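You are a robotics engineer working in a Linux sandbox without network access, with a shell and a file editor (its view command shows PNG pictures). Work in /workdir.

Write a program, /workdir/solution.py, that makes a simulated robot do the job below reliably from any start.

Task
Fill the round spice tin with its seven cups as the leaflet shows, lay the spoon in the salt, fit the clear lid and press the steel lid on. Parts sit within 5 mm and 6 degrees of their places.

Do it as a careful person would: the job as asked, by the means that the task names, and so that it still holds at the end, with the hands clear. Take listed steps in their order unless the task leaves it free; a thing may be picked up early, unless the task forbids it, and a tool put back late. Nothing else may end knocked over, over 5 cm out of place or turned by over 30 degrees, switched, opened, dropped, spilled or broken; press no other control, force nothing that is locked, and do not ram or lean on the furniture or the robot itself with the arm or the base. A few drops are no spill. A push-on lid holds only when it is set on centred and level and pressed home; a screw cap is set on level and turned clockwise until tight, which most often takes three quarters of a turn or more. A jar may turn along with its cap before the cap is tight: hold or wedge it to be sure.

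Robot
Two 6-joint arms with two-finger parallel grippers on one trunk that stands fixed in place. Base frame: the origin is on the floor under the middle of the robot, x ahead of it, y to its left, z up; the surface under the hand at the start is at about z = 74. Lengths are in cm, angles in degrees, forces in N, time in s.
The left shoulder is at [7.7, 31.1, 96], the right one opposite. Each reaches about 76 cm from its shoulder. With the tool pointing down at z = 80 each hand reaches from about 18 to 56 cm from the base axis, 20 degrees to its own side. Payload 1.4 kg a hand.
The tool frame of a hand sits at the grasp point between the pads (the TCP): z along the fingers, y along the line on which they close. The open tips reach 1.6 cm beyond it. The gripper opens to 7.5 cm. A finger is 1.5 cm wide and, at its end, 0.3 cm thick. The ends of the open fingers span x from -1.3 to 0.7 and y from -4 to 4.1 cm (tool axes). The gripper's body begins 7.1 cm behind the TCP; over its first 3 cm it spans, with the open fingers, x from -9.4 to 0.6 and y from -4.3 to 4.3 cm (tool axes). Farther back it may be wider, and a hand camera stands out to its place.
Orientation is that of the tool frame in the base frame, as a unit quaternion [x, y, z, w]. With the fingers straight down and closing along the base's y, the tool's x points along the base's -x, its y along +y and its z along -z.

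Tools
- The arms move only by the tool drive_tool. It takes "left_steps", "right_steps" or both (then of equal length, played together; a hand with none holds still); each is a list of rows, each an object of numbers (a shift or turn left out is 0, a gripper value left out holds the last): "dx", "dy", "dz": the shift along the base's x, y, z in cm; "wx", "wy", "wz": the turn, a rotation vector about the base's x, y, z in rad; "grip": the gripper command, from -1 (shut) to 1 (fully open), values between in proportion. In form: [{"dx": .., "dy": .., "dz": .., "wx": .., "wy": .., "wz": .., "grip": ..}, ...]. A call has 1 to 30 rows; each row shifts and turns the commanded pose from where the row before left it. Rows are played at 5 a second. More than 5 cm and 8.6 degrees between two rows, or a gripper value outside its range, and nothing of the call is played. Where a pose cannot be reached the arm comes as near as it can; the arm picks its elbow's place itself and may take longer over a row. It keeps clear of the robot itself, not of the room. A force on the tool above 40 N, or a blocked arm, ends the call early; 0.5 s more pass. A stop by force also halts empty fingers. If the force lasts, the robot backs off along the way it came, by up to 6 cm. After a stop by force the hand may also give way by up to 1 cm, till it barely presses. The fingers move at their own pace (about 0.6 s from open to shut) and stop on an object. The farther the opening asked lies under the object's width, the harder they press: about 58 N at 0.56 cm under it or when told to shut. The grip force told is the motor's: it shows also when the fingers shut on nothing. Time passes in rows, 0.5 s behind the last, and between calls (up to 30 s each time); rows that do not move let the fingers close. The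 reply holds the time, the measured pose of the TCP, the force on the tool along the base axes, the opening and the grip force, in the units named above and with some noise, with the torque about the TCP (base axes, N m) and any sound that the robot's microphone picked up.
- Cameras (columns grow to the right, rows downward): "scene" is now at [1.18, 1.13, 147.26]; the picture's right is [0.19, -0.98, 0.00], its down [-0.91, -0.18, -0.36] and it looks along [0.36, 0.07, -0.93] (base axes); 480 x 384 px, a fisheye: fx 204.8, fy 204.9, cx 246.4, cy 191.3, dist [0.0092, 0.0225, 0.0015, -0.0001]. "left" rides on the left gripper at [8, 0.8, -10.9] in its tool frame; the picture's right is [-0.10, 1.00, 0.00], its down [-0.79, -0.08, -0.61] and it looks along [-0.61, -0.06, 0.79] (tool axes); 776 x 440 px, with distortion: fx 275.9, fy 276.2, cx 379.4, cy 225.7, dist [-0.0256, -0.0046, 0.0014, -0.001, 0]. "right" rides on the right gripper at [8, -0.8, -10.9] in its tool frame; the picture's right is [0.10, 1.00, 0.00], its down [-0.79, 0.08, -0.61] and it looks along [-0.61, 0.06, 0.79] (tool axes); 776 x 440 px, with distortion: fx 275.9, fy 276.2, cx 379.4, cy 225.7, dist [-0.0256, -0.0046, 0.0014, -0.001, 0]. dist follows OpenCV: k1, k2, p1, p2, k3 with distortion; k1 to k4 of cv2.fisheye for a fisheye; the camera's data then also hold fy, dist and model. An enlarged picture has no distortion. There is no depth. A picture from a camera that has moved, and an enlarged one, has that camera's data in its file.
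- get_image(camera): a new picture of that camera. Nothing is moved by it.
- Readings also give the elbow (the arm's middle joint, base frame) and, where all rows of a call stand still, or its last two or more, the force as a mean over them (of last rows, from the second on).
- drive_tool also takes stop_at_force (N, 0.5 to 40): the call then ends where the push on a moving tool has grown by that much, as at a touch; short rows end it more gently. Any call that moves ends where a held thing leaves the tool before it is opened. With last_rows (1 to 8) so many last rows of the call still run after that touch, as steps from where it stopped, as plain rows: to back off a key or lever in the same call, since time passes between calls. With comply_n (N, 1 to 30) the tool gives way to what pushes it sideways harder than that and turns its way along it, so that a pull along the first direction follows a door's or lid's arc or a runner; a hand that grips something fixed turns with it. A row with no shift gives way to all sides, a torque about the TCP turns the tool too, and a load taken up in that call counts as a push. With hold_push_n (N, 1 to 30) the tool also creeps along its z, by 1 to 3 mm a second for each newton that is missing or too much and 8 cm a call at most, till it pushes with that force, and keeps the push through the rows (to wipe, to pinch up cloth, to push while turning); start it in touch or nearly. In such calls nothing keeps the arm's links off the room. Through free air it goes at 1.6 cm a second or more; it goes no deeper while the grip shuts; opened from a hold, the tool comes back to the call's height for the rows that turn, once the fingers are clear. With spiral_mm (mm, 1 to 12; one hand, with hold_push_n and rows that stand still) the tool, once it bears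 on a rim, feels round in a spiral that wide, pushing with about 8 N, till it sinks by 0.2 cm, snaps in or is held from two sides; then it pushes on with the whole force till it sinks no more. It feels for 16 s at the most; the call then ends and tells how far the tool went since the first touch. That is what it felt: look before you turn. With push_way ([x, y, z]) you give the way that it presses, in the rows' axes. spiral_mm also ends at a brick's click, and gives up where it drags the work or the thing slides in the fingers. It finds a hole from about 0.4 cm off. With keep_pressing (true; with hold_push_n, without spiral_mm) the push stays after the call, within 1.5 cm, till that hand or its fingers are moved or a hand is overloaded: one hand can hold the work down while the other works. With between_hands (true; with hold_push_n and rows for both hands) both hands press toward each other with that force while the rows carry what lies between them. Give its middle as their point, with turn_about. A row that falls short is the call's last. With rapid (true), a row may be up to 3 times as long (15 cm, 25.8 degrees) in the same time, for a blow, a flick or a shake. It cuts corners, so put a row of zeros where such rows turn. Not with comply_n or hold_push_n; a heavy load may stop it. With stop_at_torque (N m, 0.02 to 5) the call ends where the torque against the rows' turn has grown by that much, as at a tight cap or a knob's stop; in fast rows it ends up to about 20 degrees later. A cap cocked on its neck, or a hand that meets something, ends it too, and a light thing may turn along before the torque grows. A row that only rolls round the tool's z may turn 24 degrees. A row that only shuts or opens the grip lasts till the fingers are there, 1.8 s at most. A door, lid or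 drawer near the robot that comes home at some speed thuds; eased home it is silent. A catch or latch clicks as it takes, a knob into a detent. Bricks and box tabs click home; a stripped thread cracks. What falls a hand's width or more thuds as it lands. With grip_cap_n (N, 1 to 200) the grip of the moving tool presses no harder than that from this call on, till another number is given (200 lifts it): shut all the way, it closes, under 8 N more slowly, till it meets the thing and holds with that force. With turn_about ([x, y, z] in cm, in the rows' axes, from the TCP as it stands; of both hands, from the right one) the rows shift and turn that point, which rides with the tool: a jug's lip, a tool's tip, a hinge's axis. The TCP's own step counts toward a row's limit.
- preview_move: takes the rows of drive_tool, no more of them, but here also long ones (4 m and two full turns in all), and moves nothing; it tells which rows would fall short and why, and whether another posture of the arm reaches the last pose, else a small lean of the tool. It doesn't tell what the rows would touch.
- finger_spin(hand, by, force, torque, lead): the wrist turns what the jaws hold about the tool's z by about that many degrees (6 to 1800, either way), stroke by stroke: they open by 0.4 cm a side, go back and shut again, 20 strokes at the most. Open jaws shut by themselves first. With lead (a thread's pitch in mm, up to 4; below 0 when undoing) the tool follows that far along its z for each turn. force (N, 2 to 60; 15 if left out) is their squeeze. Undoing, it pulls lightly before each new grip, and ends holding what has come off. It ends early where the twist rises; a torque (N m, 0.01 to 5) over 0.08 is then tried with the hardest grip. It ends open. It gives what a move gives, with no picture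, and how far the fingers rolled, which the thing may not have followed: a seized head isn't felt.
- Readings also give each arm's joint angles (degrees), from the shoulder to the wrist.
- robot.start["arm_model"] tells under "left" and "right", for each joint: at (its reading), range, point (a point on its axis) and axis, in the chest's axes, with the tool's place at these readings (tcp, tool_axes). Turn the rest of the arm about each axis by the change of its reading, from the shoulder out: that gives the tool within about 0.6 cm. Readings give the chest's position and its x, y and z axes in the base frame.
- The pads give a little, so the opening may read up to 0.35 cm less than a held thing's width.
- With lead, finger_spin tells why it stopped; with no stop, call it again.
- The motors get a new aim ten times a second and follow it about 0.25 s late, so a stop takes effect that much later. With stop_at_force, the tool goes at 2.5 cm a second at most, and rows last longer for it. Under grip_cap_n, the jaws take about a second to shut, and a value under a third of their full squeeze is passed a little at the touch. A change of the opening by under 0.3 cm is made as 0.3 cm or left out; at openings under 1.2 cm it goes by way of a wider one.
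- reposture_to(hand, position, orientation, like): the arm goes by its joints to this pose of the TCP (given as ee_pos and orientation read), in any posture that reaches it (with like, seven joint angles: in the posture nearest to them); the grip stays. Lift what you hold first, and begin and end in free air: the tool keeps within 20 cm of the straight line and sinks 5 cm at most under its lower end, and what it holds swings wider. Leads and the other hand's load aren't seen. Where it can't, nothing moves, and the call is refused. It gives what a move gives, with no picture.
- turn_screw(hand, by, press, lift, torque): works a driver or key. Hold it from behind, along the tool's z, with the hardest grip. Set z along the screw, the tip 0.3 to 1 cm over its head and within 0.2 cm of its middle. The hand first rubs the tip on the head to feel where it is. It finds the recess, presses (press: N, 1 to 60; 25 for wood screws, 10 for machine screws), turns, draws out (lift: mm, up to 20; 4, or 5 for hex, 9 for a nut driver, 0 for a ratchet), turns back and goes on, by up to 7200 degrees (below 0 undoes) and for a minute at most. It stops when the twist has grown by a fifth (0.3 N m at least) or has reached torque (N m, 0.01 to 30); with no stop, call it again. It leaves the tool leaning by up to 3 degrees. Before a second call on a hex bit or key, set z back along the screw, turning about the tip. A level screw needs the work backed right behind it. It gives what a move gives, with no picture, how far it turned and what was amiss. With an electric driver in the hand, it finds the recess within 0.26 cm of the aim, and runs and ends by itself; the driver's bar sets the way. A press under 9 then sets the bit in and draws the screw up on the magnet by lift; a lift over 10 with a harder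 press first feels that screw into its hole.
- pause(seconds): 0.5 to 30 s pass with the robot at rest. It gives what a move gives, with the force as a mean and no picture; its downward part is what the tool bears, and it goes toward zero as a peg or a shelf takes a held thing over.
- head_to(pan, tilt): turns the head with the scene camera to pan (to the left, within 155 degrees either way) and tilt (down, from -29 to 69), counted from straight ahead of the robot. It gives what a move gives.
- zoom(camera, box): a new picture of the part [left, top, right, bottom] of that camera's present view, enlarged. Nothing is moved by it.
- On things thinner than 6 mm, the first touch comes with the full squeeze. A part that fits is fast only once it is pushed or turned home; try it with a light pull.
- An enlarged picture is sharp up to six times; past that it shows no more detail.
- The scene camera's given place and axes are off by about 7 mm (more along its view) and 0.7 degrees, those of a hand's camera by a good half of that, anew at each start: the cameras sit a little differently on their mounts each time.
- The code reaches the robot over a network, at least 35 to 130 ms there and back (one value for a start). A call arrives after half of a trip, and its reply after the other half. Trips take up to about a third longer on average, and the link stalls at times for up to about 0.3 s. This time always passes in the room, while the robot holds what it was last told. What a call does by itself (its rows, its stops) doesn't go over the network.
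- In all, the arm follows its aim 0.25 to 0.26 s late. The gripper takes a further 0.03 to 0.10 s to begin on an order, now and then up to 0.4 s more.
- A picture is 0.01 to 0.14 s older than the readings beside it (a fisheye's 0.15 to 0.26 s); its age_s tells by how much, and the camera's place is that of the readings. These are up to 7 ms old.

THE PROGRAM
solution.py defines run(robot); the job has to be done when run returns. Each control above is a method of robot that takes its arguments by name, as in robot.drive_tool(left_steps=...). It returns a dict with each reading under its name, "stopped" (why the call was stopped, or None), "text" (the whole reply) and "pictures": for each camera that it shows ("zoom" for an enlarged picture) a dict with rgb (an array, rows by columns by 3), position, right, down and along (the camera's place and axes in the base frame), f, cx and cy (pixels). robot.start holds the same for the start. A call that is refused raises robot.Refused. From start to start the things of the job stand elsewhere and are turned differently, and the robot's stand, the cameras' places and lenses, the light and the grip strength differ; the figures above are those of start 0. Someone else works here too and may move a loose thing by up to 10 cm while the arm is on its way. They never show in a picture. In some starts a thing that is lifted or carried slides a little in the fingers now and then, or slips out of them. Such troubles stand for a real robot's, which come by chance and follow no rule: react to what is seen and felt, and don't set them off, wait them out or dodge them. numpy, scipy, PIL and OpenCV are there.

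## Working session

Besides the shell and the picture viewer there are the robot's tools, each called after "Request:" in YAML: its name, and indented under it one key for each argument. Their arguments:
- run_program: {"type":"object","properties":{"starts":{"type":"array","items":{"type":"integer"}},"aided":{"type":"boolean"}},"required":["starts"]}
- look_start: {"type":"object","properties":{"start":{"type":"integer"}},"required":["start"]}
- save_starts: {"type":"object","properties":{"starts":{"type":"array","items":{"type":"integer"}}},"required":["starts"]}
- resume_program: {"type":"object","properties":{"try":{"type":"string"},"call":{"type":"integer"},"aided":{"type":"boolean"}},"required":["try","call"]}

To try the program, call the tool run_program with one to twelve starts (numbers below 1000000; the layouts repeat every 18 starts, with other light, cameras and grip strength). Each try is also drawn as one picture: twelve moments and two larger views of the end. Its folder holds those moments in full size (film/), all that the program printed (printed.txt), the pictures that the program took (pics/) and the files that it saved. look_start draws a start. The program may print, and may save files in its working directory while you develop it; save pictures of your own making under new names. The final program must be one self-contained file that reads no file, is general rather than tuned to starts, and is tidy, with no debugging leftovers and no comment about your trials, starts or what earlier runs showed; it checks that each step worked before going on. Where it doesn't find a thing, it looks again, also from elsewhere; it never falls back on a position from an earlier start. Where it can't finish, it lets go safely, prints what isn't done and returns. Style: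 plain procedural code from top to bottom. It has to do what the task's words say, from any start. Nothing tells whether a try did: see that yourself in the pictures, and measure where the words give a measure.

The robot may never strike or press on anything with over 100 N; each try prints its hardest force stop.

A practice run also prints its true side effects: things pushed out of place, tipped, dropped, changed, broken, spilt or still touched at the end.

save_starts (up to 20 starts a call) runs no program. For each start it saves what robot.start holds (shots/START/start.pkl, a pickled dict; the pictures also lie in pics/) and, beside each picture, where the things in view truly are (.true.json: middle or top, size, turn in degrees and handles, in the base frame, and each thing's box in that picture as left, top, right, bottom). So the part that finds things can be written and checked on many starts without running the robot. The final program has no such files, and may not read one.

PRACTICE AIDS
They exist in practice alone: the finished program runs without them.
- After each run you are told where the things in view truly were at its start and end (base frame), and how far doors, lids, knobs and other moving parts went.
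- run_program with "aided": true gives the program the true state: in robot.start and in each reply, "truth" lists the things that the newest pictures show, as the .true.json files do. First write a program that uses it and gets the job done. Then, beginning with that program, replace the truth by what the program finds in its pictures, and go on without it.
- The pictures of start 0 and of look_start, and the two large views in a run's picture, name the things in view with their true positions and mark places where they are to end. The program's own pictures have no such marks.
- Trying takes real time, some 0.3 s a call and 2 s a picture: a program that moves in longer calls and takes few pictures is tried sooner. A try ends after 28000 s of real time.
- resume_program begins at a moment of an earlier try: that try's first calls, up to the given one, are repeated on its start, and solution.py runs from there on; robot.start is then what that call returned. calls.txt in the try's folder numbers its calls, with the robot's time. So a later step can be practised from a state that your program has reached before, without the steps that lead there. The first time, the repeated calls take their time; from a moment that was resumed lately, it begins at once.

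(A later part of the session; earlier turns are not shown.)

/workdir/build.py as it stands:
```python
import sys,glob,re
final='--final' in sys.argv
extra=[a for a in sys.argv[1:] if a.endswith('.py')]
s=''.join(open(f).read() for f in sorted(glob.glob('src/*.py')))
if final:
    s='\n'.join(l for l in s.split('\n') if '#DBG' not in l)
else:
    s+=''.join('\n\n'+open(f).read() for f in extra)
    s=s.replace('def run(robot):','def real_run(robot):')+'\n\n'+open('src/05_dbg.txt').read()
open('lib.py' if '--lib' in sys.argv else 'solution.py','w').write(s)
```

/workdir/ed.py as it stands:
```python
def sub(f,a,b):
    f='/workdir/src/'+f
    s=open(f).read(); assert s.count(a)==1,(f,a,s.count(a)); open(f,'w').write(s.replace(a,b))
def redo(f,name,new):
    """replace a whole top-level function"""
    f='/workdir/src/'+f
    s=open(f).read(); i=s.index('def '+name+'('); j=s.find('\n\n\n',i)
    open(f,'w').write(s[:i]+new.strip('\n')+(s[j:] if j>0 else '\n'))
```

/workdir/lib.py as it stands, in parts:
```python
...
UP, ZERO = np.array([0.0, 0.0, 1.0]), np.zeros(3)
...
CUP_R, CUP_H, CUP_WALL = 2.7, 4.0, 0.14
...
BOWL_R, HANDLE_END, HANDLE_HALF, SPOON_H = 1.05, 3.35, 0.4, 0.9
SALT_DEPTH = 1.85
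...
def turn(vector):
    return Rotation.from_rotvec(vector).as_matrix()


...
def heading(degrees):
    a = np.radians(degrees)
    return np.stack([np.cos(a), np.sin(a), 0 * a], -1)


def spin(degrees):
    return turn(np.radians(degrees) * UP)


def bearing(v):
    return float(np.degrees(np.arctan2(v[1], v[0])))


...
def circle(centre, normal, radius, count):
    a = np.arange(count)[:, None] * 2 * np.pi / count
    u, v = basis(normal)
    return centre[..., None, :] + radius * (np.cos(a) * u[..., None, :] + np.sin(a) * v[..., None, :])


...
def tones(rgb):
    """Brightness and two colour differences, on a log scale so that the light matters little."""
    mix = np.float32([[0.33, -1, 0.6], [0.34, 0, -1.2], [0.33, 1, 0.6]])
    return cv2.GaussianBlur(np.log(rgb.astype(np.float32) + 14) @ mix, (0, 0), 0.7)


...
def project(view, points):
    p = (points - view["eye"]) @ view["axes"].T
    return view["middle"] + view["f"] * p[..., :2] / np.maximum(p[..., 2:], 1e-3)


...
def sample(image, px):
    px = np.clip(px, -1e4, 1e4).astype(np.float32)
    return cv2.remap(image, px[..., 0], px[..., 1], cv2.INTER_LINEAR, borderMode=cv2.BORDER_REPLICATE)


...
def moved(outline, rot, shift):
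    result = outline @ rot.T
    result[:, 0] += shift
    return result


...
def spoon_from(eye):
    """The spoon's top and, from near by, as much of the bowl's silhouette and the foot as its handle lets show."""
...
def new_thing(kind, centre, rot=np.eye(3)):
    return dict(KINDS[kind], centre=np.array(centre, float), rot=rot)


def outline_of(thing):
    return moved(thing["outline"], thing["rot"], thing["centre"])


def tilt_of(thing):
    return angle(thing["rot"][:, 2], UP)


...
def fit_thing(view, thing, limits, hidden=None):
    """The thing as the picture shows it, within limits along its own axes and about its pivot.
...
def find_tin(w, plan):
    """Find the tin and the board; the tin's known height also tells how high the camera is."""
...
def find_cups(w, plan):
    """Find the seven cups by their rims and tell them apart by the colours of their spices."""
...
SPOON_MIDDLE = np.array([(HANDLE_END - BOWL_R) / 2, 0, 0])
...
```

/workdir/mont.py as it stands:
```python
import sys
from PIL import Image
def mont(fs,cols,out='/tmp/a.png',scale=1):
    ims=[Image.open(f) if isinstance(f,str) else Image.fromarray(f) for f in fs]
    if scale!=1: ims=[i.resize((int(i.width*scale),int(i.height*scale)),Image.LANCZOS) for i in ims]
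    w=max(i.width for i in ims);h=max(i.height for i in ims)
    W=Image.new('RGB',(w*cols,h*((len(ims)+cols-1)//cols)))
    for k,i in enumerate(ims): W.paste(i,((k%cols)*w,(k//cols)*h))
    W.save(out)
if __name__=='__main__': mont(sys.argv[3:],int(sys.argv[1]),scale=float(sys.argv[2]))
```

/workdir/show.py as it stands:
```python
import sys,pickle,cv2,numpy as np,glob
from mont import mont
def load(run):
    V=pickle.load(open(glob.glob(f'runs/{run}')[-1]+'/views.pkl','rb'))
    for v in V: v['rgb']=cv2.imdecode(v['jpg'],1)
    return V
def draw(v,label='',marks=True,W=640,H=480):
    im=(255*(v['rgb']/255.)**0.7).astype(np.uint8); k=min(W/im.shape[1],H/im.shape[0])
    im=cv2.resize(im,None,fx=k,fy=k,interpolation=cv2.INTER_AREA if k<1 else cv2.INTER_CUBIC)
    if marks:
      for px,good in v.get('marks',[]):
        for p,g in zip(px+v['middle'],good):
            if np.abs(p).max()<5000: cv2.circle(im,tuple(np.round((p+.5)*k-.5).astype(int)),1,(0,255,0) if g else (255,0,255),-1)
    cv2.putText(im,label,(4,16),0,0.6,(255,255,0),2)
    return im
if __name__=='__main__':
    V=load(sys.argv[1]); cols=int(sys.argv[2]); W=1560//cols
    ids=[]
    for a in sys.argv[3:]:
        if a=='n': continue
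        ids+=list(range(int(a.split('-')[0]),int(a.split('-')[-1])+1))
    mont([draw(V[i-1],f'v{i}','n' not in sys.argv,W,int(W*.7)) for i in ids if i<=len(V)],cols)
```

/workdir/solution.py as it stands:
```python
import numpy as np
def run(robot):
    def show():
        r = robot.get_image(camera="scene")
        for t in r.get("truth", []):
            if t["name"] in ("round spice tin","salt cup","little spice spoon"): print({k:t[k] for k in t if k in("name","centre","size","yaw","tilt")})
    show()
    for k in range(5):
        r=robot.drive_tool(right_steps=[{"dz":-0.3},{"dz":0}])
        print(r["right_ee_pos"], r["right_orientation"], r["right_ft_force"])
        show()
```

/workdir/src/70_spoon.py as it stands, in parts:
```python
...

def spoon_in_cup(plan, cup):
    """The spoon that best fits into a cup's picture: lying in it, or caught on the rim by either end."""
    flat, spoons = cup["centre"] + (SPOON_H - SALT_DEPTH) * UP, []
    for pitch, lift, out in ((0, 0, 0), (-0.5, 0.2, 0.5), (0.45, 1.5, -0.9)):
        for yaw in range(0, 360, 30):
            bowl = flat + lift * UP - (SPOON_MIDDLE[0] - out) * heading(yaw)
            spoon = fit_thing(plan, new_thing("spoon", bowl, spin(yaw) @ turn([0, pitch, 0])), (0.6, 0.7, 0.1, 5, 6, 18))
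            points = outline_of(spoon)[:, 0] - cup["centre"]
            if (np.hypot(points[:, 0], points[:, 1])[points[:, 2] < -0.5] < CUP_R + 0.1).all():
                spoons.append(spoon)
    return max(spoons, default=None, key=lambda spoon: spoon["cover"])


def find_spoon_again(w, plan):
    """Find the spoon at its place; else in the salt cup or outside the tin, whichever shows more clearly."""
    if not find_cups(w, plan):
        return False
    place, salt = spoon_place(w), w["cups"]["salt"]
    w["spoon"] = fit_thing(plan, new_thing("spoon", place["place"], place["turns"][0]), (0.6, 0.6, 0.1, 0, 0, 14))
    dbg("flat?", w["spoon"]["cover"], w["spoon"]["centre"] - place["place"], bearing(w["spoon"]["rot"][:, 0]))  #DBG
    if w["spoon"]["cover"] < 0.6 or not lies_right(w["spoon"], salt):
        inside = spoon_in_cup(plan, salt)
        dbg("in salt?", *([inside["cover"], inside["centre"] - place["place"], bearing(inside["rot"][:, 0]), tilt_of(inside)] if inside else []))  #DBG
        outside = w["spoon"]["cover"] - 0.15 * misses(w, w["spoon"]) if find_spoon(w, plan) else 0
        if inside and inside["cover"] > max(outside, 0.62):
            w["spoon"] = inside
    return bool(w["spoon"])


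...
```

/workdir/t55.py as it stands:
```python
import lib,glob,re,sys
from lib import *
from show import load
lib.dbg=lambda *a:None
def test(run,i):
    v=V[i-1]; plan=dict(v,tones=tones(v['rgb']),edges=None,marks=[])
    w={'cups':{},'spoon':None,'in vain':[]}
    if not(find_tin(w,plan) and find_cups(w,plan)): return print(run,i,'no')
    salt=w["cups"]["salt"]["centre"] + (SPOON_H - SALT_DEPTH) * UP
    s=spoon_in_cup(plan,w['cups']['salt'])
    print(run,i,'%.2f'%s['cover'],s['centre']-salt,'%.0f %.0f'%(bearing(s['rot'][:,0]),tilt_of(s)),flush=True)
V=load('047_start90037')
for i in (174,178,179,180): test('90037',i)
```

```bash
cd /workdir && cat > t57.py <<'E'
import lib,glob,re,sys
from lib import *
from show import load
from mont import mont
lib.dbg=lambda *a:None
ims=[]
def test(run,i):
    v=V[i-1]; plan=dict(v,tones=tones(v['rgb']),edges=None,marks=[])
    w={'cups':{},'spoon':None,'in vain':[]}
    if not(find_tin(w,plan) and find_cups(w,plan)): return print(run,i,'no')
    cup=w["cups"]["salt"]
    flat, spoons = cup["centre"] + (SPOON_H - SALT_DEPTH) * UP, []
    for pitch, lift, out in ((0, 0, 0), (-0.5, 0.2, 0.5), (0.45, 1.5, -0.9)):
        for yaw in range(0, 360, 30):
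            bowl = flat + lift * UP - (SPOON_MIDDLE[0] - out) * heading(yaw)
            spoon = fit_thing(plan, new_thing("spoon", bowl, spin(yaw) @ turn([0, pitch, 0])), (0.6, 0.7, 0.1, 5, 6, 18))
            points = outline_of(spoon)[:, 0] - cup["centre"]
            if (np.hypot(points[:, 0], points[:, 1])[points[:, 2] < -0.5] < CUP_R + 0.1).all():
                pts=np.array([[x,y,0] for x in np.linspace(1.3,3.1,10) for y in (-.2,0,.2)])
                t=sample(plan['tones'],project(plan,spoon['centre']+pts@spoon['rot'].T)[None])[0]
                spoon['sd']=t[:,0].std(); spoons.append(spoon)
    print(run,i)
    for s in sorted(spoons,key=lambda s:-s['cover'])[:4]:
        print('    %.2f sd %.2f'%(s['cover'],s['sd']),s['centre']-flat,'%.0f %.0f'%(bearing(s['rot'][:,0]),tilt_of(s)),flush=True)
    p=project(plan,cup['centre']).astype(int)
    im=cv2.resize(v['rgb'][p[1]-45:p[1]+45,p[0]-45:p[0]+45],None,fx=3.4,fy=3.4,interpolation=cv2.INTER_CUBIC)
    s=max(spoons,key=lambda s:s['cover']-s['sd'])
    for q in project(plan,moved(spoon_from(np.array([0,0,99.])),s['rot'],s['centre'])[::2,0]): cv2.circle(im,tuple(((q-p+45.5)*3.4).astype(int)),1,(0,255,0),-1)
    ims.append(im)
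for run,ids in (('047_start90037',(174,178,179,180)),('018_start18',(242,247)),('028_start42',(201,207)),('028_start48',(168,174))):
    V=load(run)
    for i in ids: test(run,i)
mont(ims,5)
E
time python3 t57.py
```

```text
047_start90037 174
    0.72 sd 0.26 [0.16 0.8  0.1 ] -116 28
    0.67 sd 0.04 [0.12 0.6  0.21] -84 26
    0.67 sd 0.33 [-0.89  1.19  1.23] -70 26
    0.65 sd 0.33 [-0.81 -2.23  1.59] 82 19
047_start90037 178
    0.67 sd 0.05 [0.01 0.58 0.24] -82 29
    0.65 sd 0.12 [0.08 0.65 0.22] -110 23
    0.64 sd 0.30 [-0.78  1.09  1.2 ] -73 21
    0.63 sd 0.35 [-0.08  1.23  0.02] -82 3
047_start90037 179
    0.67 sd 0.19 [ 0.82 -0.12  0.11] 154 31
    0.66 sd 0.07 [0.05 0.61 0.23] -85 29
    0.66 sd 0.07 [-0.08  0.8  -0.  ] -64 1
    0.64 sd 0.20 [ 0.85 -0.24  0.1 ] 150 23
047_start90037 180
    0.65 sd 0.05 [0.1  0.84 0.08] -89 33
    0.64 sd 0.35 [-2.74  0.48  1.78] -9 24
    0.62 sd 0.11 [-0.04  0.74  0.19] -106 21
    0.62 sd 0.05 [-0.08  0.75  0.23] -76 24
018_start18 242
    0.72 sd 0.03 [-0.12  1.08 -0.06] -100 21
    0.70 sd 0.02 [-0.09  1.17 -0.02] -91 4
    0.68 sd 0.02 [-0.71  1.39  1.2 ] -78 23
    0.64 sd 0.02 [-0.12  1.2   0.05] -109 32
018_start18 247
    0.73 sd 0.02 [-0.11  1.18 -0.01] -92 5
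    0.72 sd 0.02 [-0.16  1.09 -0.02] -100 22
    0.64 sd 0.21 [-0.74  1.07  0.02] -75 3
    0.64 sd 0.27 [-0.67 -2.75  1.83] 91 26
028_start42 201
    0.79 sd 0.05 [0.08 1.05 0.01] -111 21
    0.78 sd 0.05 [0.21 1.04 0.03] -104 6
    0.76 sd 0.05 [0.23 1.05 0.  ] -102 5
    0.72 sd 0.05 [0.04 0.88 0.14] -122 29
028_start42 207
    0.80 sd 0.04 [0.41 1.09 0.03] -108 9
    0.80 sd 0.04 [0.31 1.   0.05] -117 22
    0.76 sd 0.04 [0.39 1.09 0.06] -105 6
    0.66 sd 0.02 [-0.45  1.35  1.17] -83 24
028_start48 168
    0.72 sd 0.01 [-1.08  0.25  0.16] -78 30
    0.70 sd 0.22 [-2.06  1.54  1.73] -37 34
    0.68 sd 0.24 [-2.4  -1.33  1.85] 40 29
    0.67 sd 0.40 [ 0.52 -0.37  0.19] 142 21
028_start48 174
    0.89 sd 0.02 [-0.15  0.37  0.34] -24 29
    0.88 sd 0.03 [-0.18  0.42  0.47] -24 26
    0.68 sd 0.36 [-2.5   0.59  1.69] -8 34
    0.65 sd 0.23 [-2.1  -0.15  1.58] 4 25
real	1m3.838s
user	1m2.929s
sys	0m0.882s
```

View /tmp/a.png

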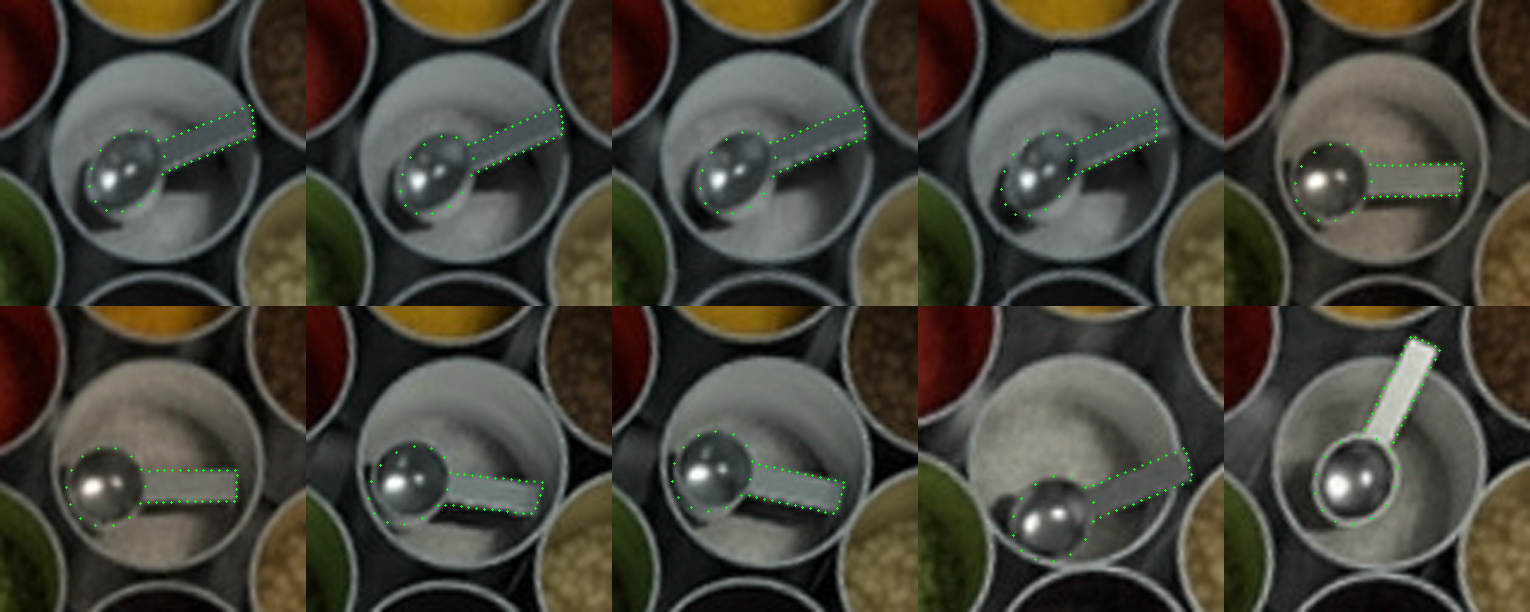

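```bash
cd /workdir && python3 - <<'E'
from ed import *
redo('70_spoon.py','spoon_in_cup','''def spoon_in_cup(plan, cup):
    """The spoon that best fits a cup's picture, lying in it or caught on the rim by either end.
    It must have room there, and its flat handle must show evenly bright, which a shadow doesn't."""
    flat, spoons = cup["centre"] + (SPOON_H - SALT_DEPTH) * UP, []
    handle = np.array([[[x, y, 0] for x in np.linspace(1.3, 3.1, 10) for y in (-0.2, 0, 0.2)]])
    for pitch, lift, out in ((0, 0, 0), (-0.5, 0.2, 0.5), (0.45, 1.5, -0.9)):
        for yaw in range(0, 360, 30):
            bowl, rot = flat + lift * UP - (SPOON_MIDDLE[0] - out) * heading(yaw), spin(yaw) @ turn([0, pitch, 0])
            spoon = fit_thing(plan, new_thing("spoon", bowl, rot), (0.6, 0.7, 0.1, 5, 6, 18))
            x, y, z = (outline_of(spoon)[:, 0] - cup["centre"]).T
            uneven = sample(plan["tones"], project(plan, spoon["centre"] + handle @ spoon["rot"].T))[..., 0].std()
            if (np.hypot(x, y)[z < -0.5] < CUP_R - CUP_WALL).all():
                spoons.append(dict(spoon, cover=spoon["cover"] - uneven - abs(pitch) / 15))
    return max(spoons, default=None, key=lambda spoon: spoon["cover"])
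''')
sub('70_spoon.py','inside["cover"] > max(outside, 0.62)','inside["cover"] > max(outside - 0.1, 0.48)')
E
python3 build.py --lib; cat >> t55.py <<'E'
for run,ids in (('018_start18',(242,247)),('028_start42',(201,207)),('028_start48',(168,174)),('046_start90041',(186,)),('047_start90055',(174,)),('047_start90049',(169,)),('046_start90036',(174,))):
    V=load(run)
    for i in ids: test(run,i)
E
python3 t55.py; python3 build.py; python3 -c "print([(s, s%18) for s in range(90042,90080)])"
```

```text
90037 174 0.60 [0.12 0.6  0.21] -84 26
90037 178 0.59 [0.01 0.58 0.24] -82 29
90037 179 0.56 [0.05 0.61 0.23] -85 29
90037 180 0.57 [0.1  0.84 0.08] -89 33
018_start18 242 0.67 [-0.09  1.17 -0.02] -91 4
018_start18 247 0.71 [-0.11  1.18 -0.01] -92 5
028_start42 201 0.73 [0.21 1.04 0.03] -104 6
028_start42 207 0.76 [0.41 1.09 0.03] -108 9
028_start48 168 0.67 [-1.08  0.25  0.16] -78 30
028_start48 174 0.84 [-0.15  0.37  0.34] -24 29
046_start90041 186 0.51 [-1.82 -2.08  1.75] 14 28
047_start90055 174 0.48 [-1.86 -2.12  1.8 ] 17 24
047_start90049 169 0.38 [1.81 1.32 1.56] -108 23
046_start90036 174 0.43 [ 1.9  -0.74  1.46] -155 22
[(90042, 6), (90043, 7), (90044, 8), (90045, 9), (90046, 10), (90047, 11), (90048, 12), (90049, 13), (90050, 14), (90051, 15), (90052, 16), (90053, 17), (90054, 0), (90055, 1), (90056, 2), (90057, 3), (90058, 4), (90059, 5), (90060, 6), (90061, 7), (90062, 8), (90063, 9), (90064, 10), (90065, 11), (90066, 12), (90067, 13), (90068, 14), (90069, 15), (90070, 16), (90071, 17), (90072, 0), (90073, 1), (90074, 2), (90075, 3), (90076, 4), (90077, 5), (90078, 6), (90079, 7)]
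```

```bash
cd /workdir && python3 - <<'E'
from ed import *
sub('70_spoon.py','max(outside - 0.1, 0.48)','max(outside - 0.1, 0.52)')
E
python3 build.py; sed -n 888,896p runs/047_start90037/calls.txt
```

```text
888 1162.6 s drive_tool
889 1163.8 s drive_tool
890 1164.9 s drive_tool
891 1171.5 s drive_tool
892 1173.1 s drive_tool
893 1175.0 s drive_tool
894 1175.1 s zoom
895 1175.2 s zoom
896 1175.2 s zoom
```

Request:
resume_program:
  try: "047_start90037"
  call: 891

```text
start 90037: the program ran to its end; ended at 1660 s after 375 calls; force stops 0; side effects: none; picture: runs/050_start90037/film.png
truly, at the start (base frame, cm): round spice tin middle [49.1, -12.8, 77.4], turned -84.0 degrees; salt cup middle [34.3, 18.3, 76.5], turned -48.0 degrees; turmeric cup middle [47.7, 31.9, 76.5], turned 2.0 degrees; chilli cup middle [66.3, 16.6, 76.4], turned -93.0 degrees; fennel cup middle [59.0, 7.5, 76.8], turned -90.0 degrees; mustard cup middle [57.6, 28.3, 76.8], turned -31.0 degrees; coriander cup middle [50.7, 19.7, 76.8], turned 88.0 degrees; cumin cup middle [59.0, 16.5, 76.8], turned -90.0 degrees; little spice spoon middle [40.2, 5.7, 75.2], turned -105.0 degrees; clear inner lid middle [47.0, -58.9, 75.5], turned -140.0 degrees; spice tin lid middle [53.7, -33.9, 76.1], turned -179.0 degrees; grey drying mat middle [52.9, -44.2, 74.2], turned -92.0 degrees
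truly, at the end (base frame, cm): round spice tin middle [49.1, -12.8, 77.4], turned -84.0 degrees; spice tin lid middle [49.1, -12.8, 81.4], turned -169.0 degrees
Done.
```

```bash
cd /workdir && grep -E "====|flat|salt\?|HELD|ON TIN|FALL|SURVEY FAIL" runs/050_start90037/log.txt | sed -E 's/ +/ /g' | cut -c1-160; python3 build.py --final && cp solution.py old/final_v3.py && cp -r src old/src_v13 && awk 'length>120' solution.py; grep -nEi "dbg|truth|trial|start [0-9]|#DBG|pickle|open\(" solution.py; python3 -m pyflakes solution.py 2>&1 | head; wc -l solution.py; python3 build.py
```

```text
1179.4 v1 SURVEY FAILED
1179.4 v2 SURVEY FAILED
1179.4 v3 SURVEY FAILED
1179.4 v4 flat? 0.65 [-0.44 -0.03 -0.02] -75.31
1179.4 v4 in salt? 0.57405454 [ 0.07 -0.55 0.19] -81.03 24.88
1179.4 v4 ==== little spice spoon left pitch 30 yaw 0 w 0.8 [1.91 0. 0. ] room 0.28 [ 49.7 -12.52 77.54] -81 -> [37.39 -2.74 74.9 ] -115 STOP
1321.1 v8 flat? 0.29 [-0.77 -0.34 -0.04] -108.02
1321.1 v8 in salt? 0.43721387 [-1.85 -3.23 1.76] 13.74 25.85
1349.5 v10 ==== little spice spoon right pitch 0 yaw -180 w 0.8 [-2.2 0. 1.1] room 0.40 [37.46 -2.81 74.85] -115 -> [ 49.6 -11.96 77.35] -90 TIN
1452.2 v26 flat? 0.68 [-0.14 -0.02 0.04] -87.48
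1452.2 v27 ==== clear inner lid right pitch 15 yaw 0 w 2.0 [0.16 0. 2.18] room 0.60 [ 47.5 -59.31 75.03] -35 -> [ 49.58 -13.04 78.7 ] 20 TIN
1516.1 v40 HELD UP 1.05
1568.5 v48 ON TIN 0.73 [0.01 0.11 0.09] 0.46 True
1568.5 v49 ==== spice tin lid right pitch 10 yaw 0 w 2.0 [0.11 0. 2.24] room 0.60 [ 54.31 -34.24 75.73] -5 -> [ 49.61 -13.05 81.25] 20 TIN
1660.4 v62 ON TIN 0.93 [-0.02 0.01 -0.2 ] 0.28 True
python3.13: No module named pyflakes
1666 solution.py
```

```bash
cd /workdir && grep -vE " go |gap |standing|reach" runs/050_start90037/log.txt | awk '/==== clear/{f=1} /==== spice tin/{f=0} f' | sed -E 's/ +/ /g' | cut -c1-110 | sed -n 18,75p; cat > t58.py <<'E'
import glob,re,numpy as np
R=[]
for f in sorted(glob.glob('runs/0[2345]*_start*/log.txt')):
    if int(f[5:8])<30: continue
    L=[re.sub(' +',' ',l.strip()) for l in open(f)]
    idx=[i for i,l in enumerate(L) if '====' in l]+[len(L)]
    vec=lambda s:np.array(re.search(r'\[(.*?)\]',s).group(1).split(),float)
    for a,b in zip(idx,idx[1:]):
        if 'clear' in L[a]:
            seg=L[a:b]
            on=[l for l in seg if 'ON TIN 0' in l]; down=[l for l in seg if ' down ' in l]
            if on and down:
                yaw=[l.split()[-1] for l in seg if 'room now' in l][-1]
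                R.append(np.r_[vec(on[0]),vec(down[-1]),float(yaw)])
R=np.array(R); R=R[np.abs(R[:,0])<1]; np.set_printoptions(precision=2,suppress=True); print(len(R),R.mean(0),R.std(0),R.min(0),R.max(0),sep='\n')
E
python3 t58.py
```

```text
1484.7 v32 creep [ 0.12 -0.36 0.31] [ 0.8 -1. -2.1]
1485.7 v32 creep [-0.04 -0.11 -0.23] [ 0.9 -1. -0.9]
1486.8 v32 creep [-0.05 0.09 -0.22] [ 0.7 0.6 -2.1]
1487.8 v32 creep [-0.11 -0.04 -0.13] [ 1.2 -0.5 -1.3]
1489.0 v32 creep [ 0.11 0.02 -0.07] [-4.5 4.5 -2.8]
1489.0 v33 held [-0.01 -0. -0.15] [-0.17 -0.36 0. ] cover 0.88 2.06
1494.8 v34 fix [-0.24 -0.43 -0.08] [-0.45 2.86 -2.48] cover 0.80
1494.8 v35 held [ 0.01 -0. 0.02] [-0.16 -0.02 -0. ] cover 0.94 2.06
1494.8 v35 room now 0.60 short 0.15 45.00
1498.4 v35 creep [-0.07 0.02 0.04] [-0.8 0.3 -0.6]
1498.4 v36 fix [-0.17 -0.1 -0.12] [-0.27 0.34 0.2 ] cover 0.81
1498.4 v37 held [ 0. 0. -0.01] [-0.09 0.1 0. ] cover 0.95 2.06
1498.4 v37 stage 6.50 0.09 est [ 49.59 -13.12 85.09]
1500.2 v37 creep [0.26 0.12 0.34] [-2.8 -1.1 -0.9]
1501.1 v37 creep [-0.05 -0.08 -0.24] [2.9 0.3 0.4]
1502.3 v37 creep [-0.12 0.1 0.06] [ 1. 1.3 -0.4]
1502.3 v38 fix [-0.05 0.03 -0.01] [ 0.17 -0.04 0.11] cover 0.75
1502.3 v38 stage 3.30 0.18 est [ 49.76 -13.09 81.97]
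1505.6 v39 fix [ 0.09 -0.13 -0.02] [-0.01 0.03 -0.18] cover 0.76
1505.6 v39 stage 3.30 0.28 est [ 49.84 -13.14 82.02]
1508.8 v40 fix [ 0.01 -0.05 -0. ] [-0.06 -0.02 -0.04] cover 0.76
1508.8 v40 stage 3.30 0.11 est [ 49.67 -13.02 82.16]
1510.2 v40 creep [ 0. 0.05 -0.04] [-2.6 -1.1 -1.2]
1511.1 v40 creep [-0.01 -0.24 -0.08] [ 0.1 -0.5 0.3]
1512.1 v40 creep [-0.07 -0.1 -0.2 ] [ 1.8 0.8 -0.1]
1513.0 v40 creep [-0.11 -0.06 -0.44] [-2.9 -1.2 1.3]
1514.0 v40 creep [-0.08 -0.05 -0.49] [-0.9 -1.1 4.1]
1515.0 v40 creep [-0.05 -0.08 -0.63] [-3.6 -1.7 5.1]
1516.1 v40 creep [-0.11 -0.03 -1.04] [-0.9 -0.6 11. ]
1516.1 v40 HELD UP 1.05
1516.1 v40 down [0.11 0.03 1.04] est [ 49.7 -13.01 79.89]
1517.3 v40 creep [0. 0.07 0.52] [-1.3 0.4 5.9]
1518.4 v40 creep [0.11 0.09 1.19] [-7.6 -2.4 1.9]
1519.6 v40 creep [0.34 0.06 1.05] [-0.8 -1.4 -1.5]
1520.7 v40 creep [-0.02 0.03 0.16] [ 0.2 -0.7 -0.7]
1521.7 v40 creep [-0.07 -0.06 -0.24] [ 1.8 1.4 -2. ]
1522.6 v40 creep [ 0.07 0.03 -0.03] [-0.3 -0.2 -2.2]
1523.8 v40 creep [-0.04 0.02 -0.07] [ 0. 0.1 -2.2]
1524.8 v40 creep [-0.01 -0.07 -0.2 ] [-1.2 -0.6 -2.2]
1528.7 v41 TIN AGAIN [0.04 0.01 0. ]
1534.8 v42 fix [0.1 0.32 0.06] [ 0.34 -0.49 0.07] cover 0.81
1534.8 v43 held [-0.09 0.01 0.02] [ 0.61 -8.35 -0. ] cover 0.91 2.06
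1534.8 v43 room now 0.55 short 0.15 65.00
1538.9 v43 creep [-0.03 -0.06 0.04] [-0.2 0.5 -0.5]
1538.9 v44 fix [-0.06 -0.28 0.06] [-0.68 0.31 -0.11] cover 0.80
1538.9 v45 held [ 0. -0.01 -0.02] [ 0.19 -0.17 -0. ] cover 0.97 2.06
1538.9 v45 stage 6.50 0.15 est [ 49.69 -13.16 85.23]
1540.5 v45 creep [-0.02 -0. -0.16] [1.8 0.4 0.5]
1541.6 v45 creep [0.02 0.07 0.04] [-0.5 0.3 -0.9]
1542.8 v45 creep [0.14 0.02 0.12] [ 0.5 -0.5 -0.3]
1542.8 v46 fix [ 0.04 -0.13 0.01] [-0.1 0.03 -0.02] cover 0.69
1542.8 v46 stage 3.30 0.12 est [ 49.61 -13.14 81.87]
1544.2 v46 creep [ 0.05 -0. 0.09] [-0.2 0.3 0. ]
1545.1 v46 creep [0.13 0.07 0.32] [-2.4 -0.5 -1.3]
1546.0 v46 creep [-0.11 0.08 -0.05] [-3.3 -1.3 -1.1]
1547.0 v46 creep [-0. -0.09 -0.15] [ 0.3 0.9 -0.8]
1548.0 v46 creep [0.01 0.14 0.15] [-2.4 0.5 -1.2]
1548.9 v46 creep [-0.02 -0.02 0.19] [-2.2 -0.5 -0.4]
48
[-0.08  0.01  0.11 -0.   -0.01 -0.06 20.21]
[ 0.12  0.08  0.14  0.05  0.05  0.06 48.97]
[ -0.39  -0.17  -0.14  -0.11  -0.1   -0.15 -75.  ]
[  0.16   0.16   0.38   0.1    0.1    0.08 125.  ]
```

```bash
cd /workdir && cat > t59.py <<'E'
import glob,re,numpy as np,collections
R=collections.defaultdict(list)
vec=lambda s:np.array(re.search(r'\[(.*?)\]',s).group(1).split(),float)
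for f in sorted(glob.glob('runs/0[2345]*_start*/log.txt')):
    if int(f[5:8])<30: continue
    L=[re.sub(' +',' ',l.strip()) for l in open(f)]
    kind=None;n=None
    for l in L:
        if '====' in l: kind=('cup' if ' cup ' in l else 'spoon' if 'spoon' in l else 'clear' if 'clear' in l else 'steel'); placing=False;n=None
        elif 'room now' in l: placing=True
        elif ' down ' in l: placing=False;n=None
        elif kind and placing and ' stage ' in l:
            h=float(l.split('stage')[1].split()[0]); n=0 if h in (3.3,2.4,1.7,4.7) else None
        elif ' go ' in l or ' fix ' in l: pass
        elif n is not None and 'creep' in l:
            R[(kind,h,n)].append(np.hypot(*vec(l)[:2])); n+=1
for k in sorted(R): print(k,len(R[k]),np.percentile(R[k],[50,90,97]).round(2))
E
python3 t59.py
```

```text
('clear', 3.3, 0) 52 [0.11 0.17 0.22]
('clear', 3.3, 1) 52 [0.08 0.16 0.22]
('clear', 3.3, 2) 52 [0.09 0.14 0.17]
('clear', 3.3, 3) 52 [0.09 0.17 0.19]
('clear', 3.3, 4) 51 [0.09 0.15 0.18]
('clear', 3.3, 5) 51 [0.09 0.17 0.22]
('clear', 3.3, 6) 44 [0.08 0.14 0.17]
('cup', 1.7, 0) 334 [0.12 0.21 0.25]
('cup', 1.7, 1) 307 [0.09 0.19 0.23]
('cup', 1.7, 2) 277 [0.09 0.17 0.21]
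('cup', 1.7, 3) 75 [0.1  0.17 0.21]
('cup', 4.7, 0) 334 [0.11 0.22 0.26]
('cup', 4.7, 1) 334 [0.1  0.19 0.22]
('cup', 4.7, 2) 334 [0.11 0.19 0.22]
('cup', 4.7, 3) 24 [0.1  0.15 0.17]
('spoon', 2.4, 0) 50 [0.11 0.2  0.22]
('spoon', 2.4, 1) 50 [0.1  0.16 0.2 ]
('spoon', 2.4, 2) 50 [0.09 0.16 0.21]
('spoon', 2.4, 3) 44 [0.09 0.18 0.21]
('spoon', 2.4, 4) 35 [0.09 0.14 0.15]
```

```bash
cd /workdir && python3 build.py --final && cmp solution.py old/final_v3.py && echo same
```

```text
same
```

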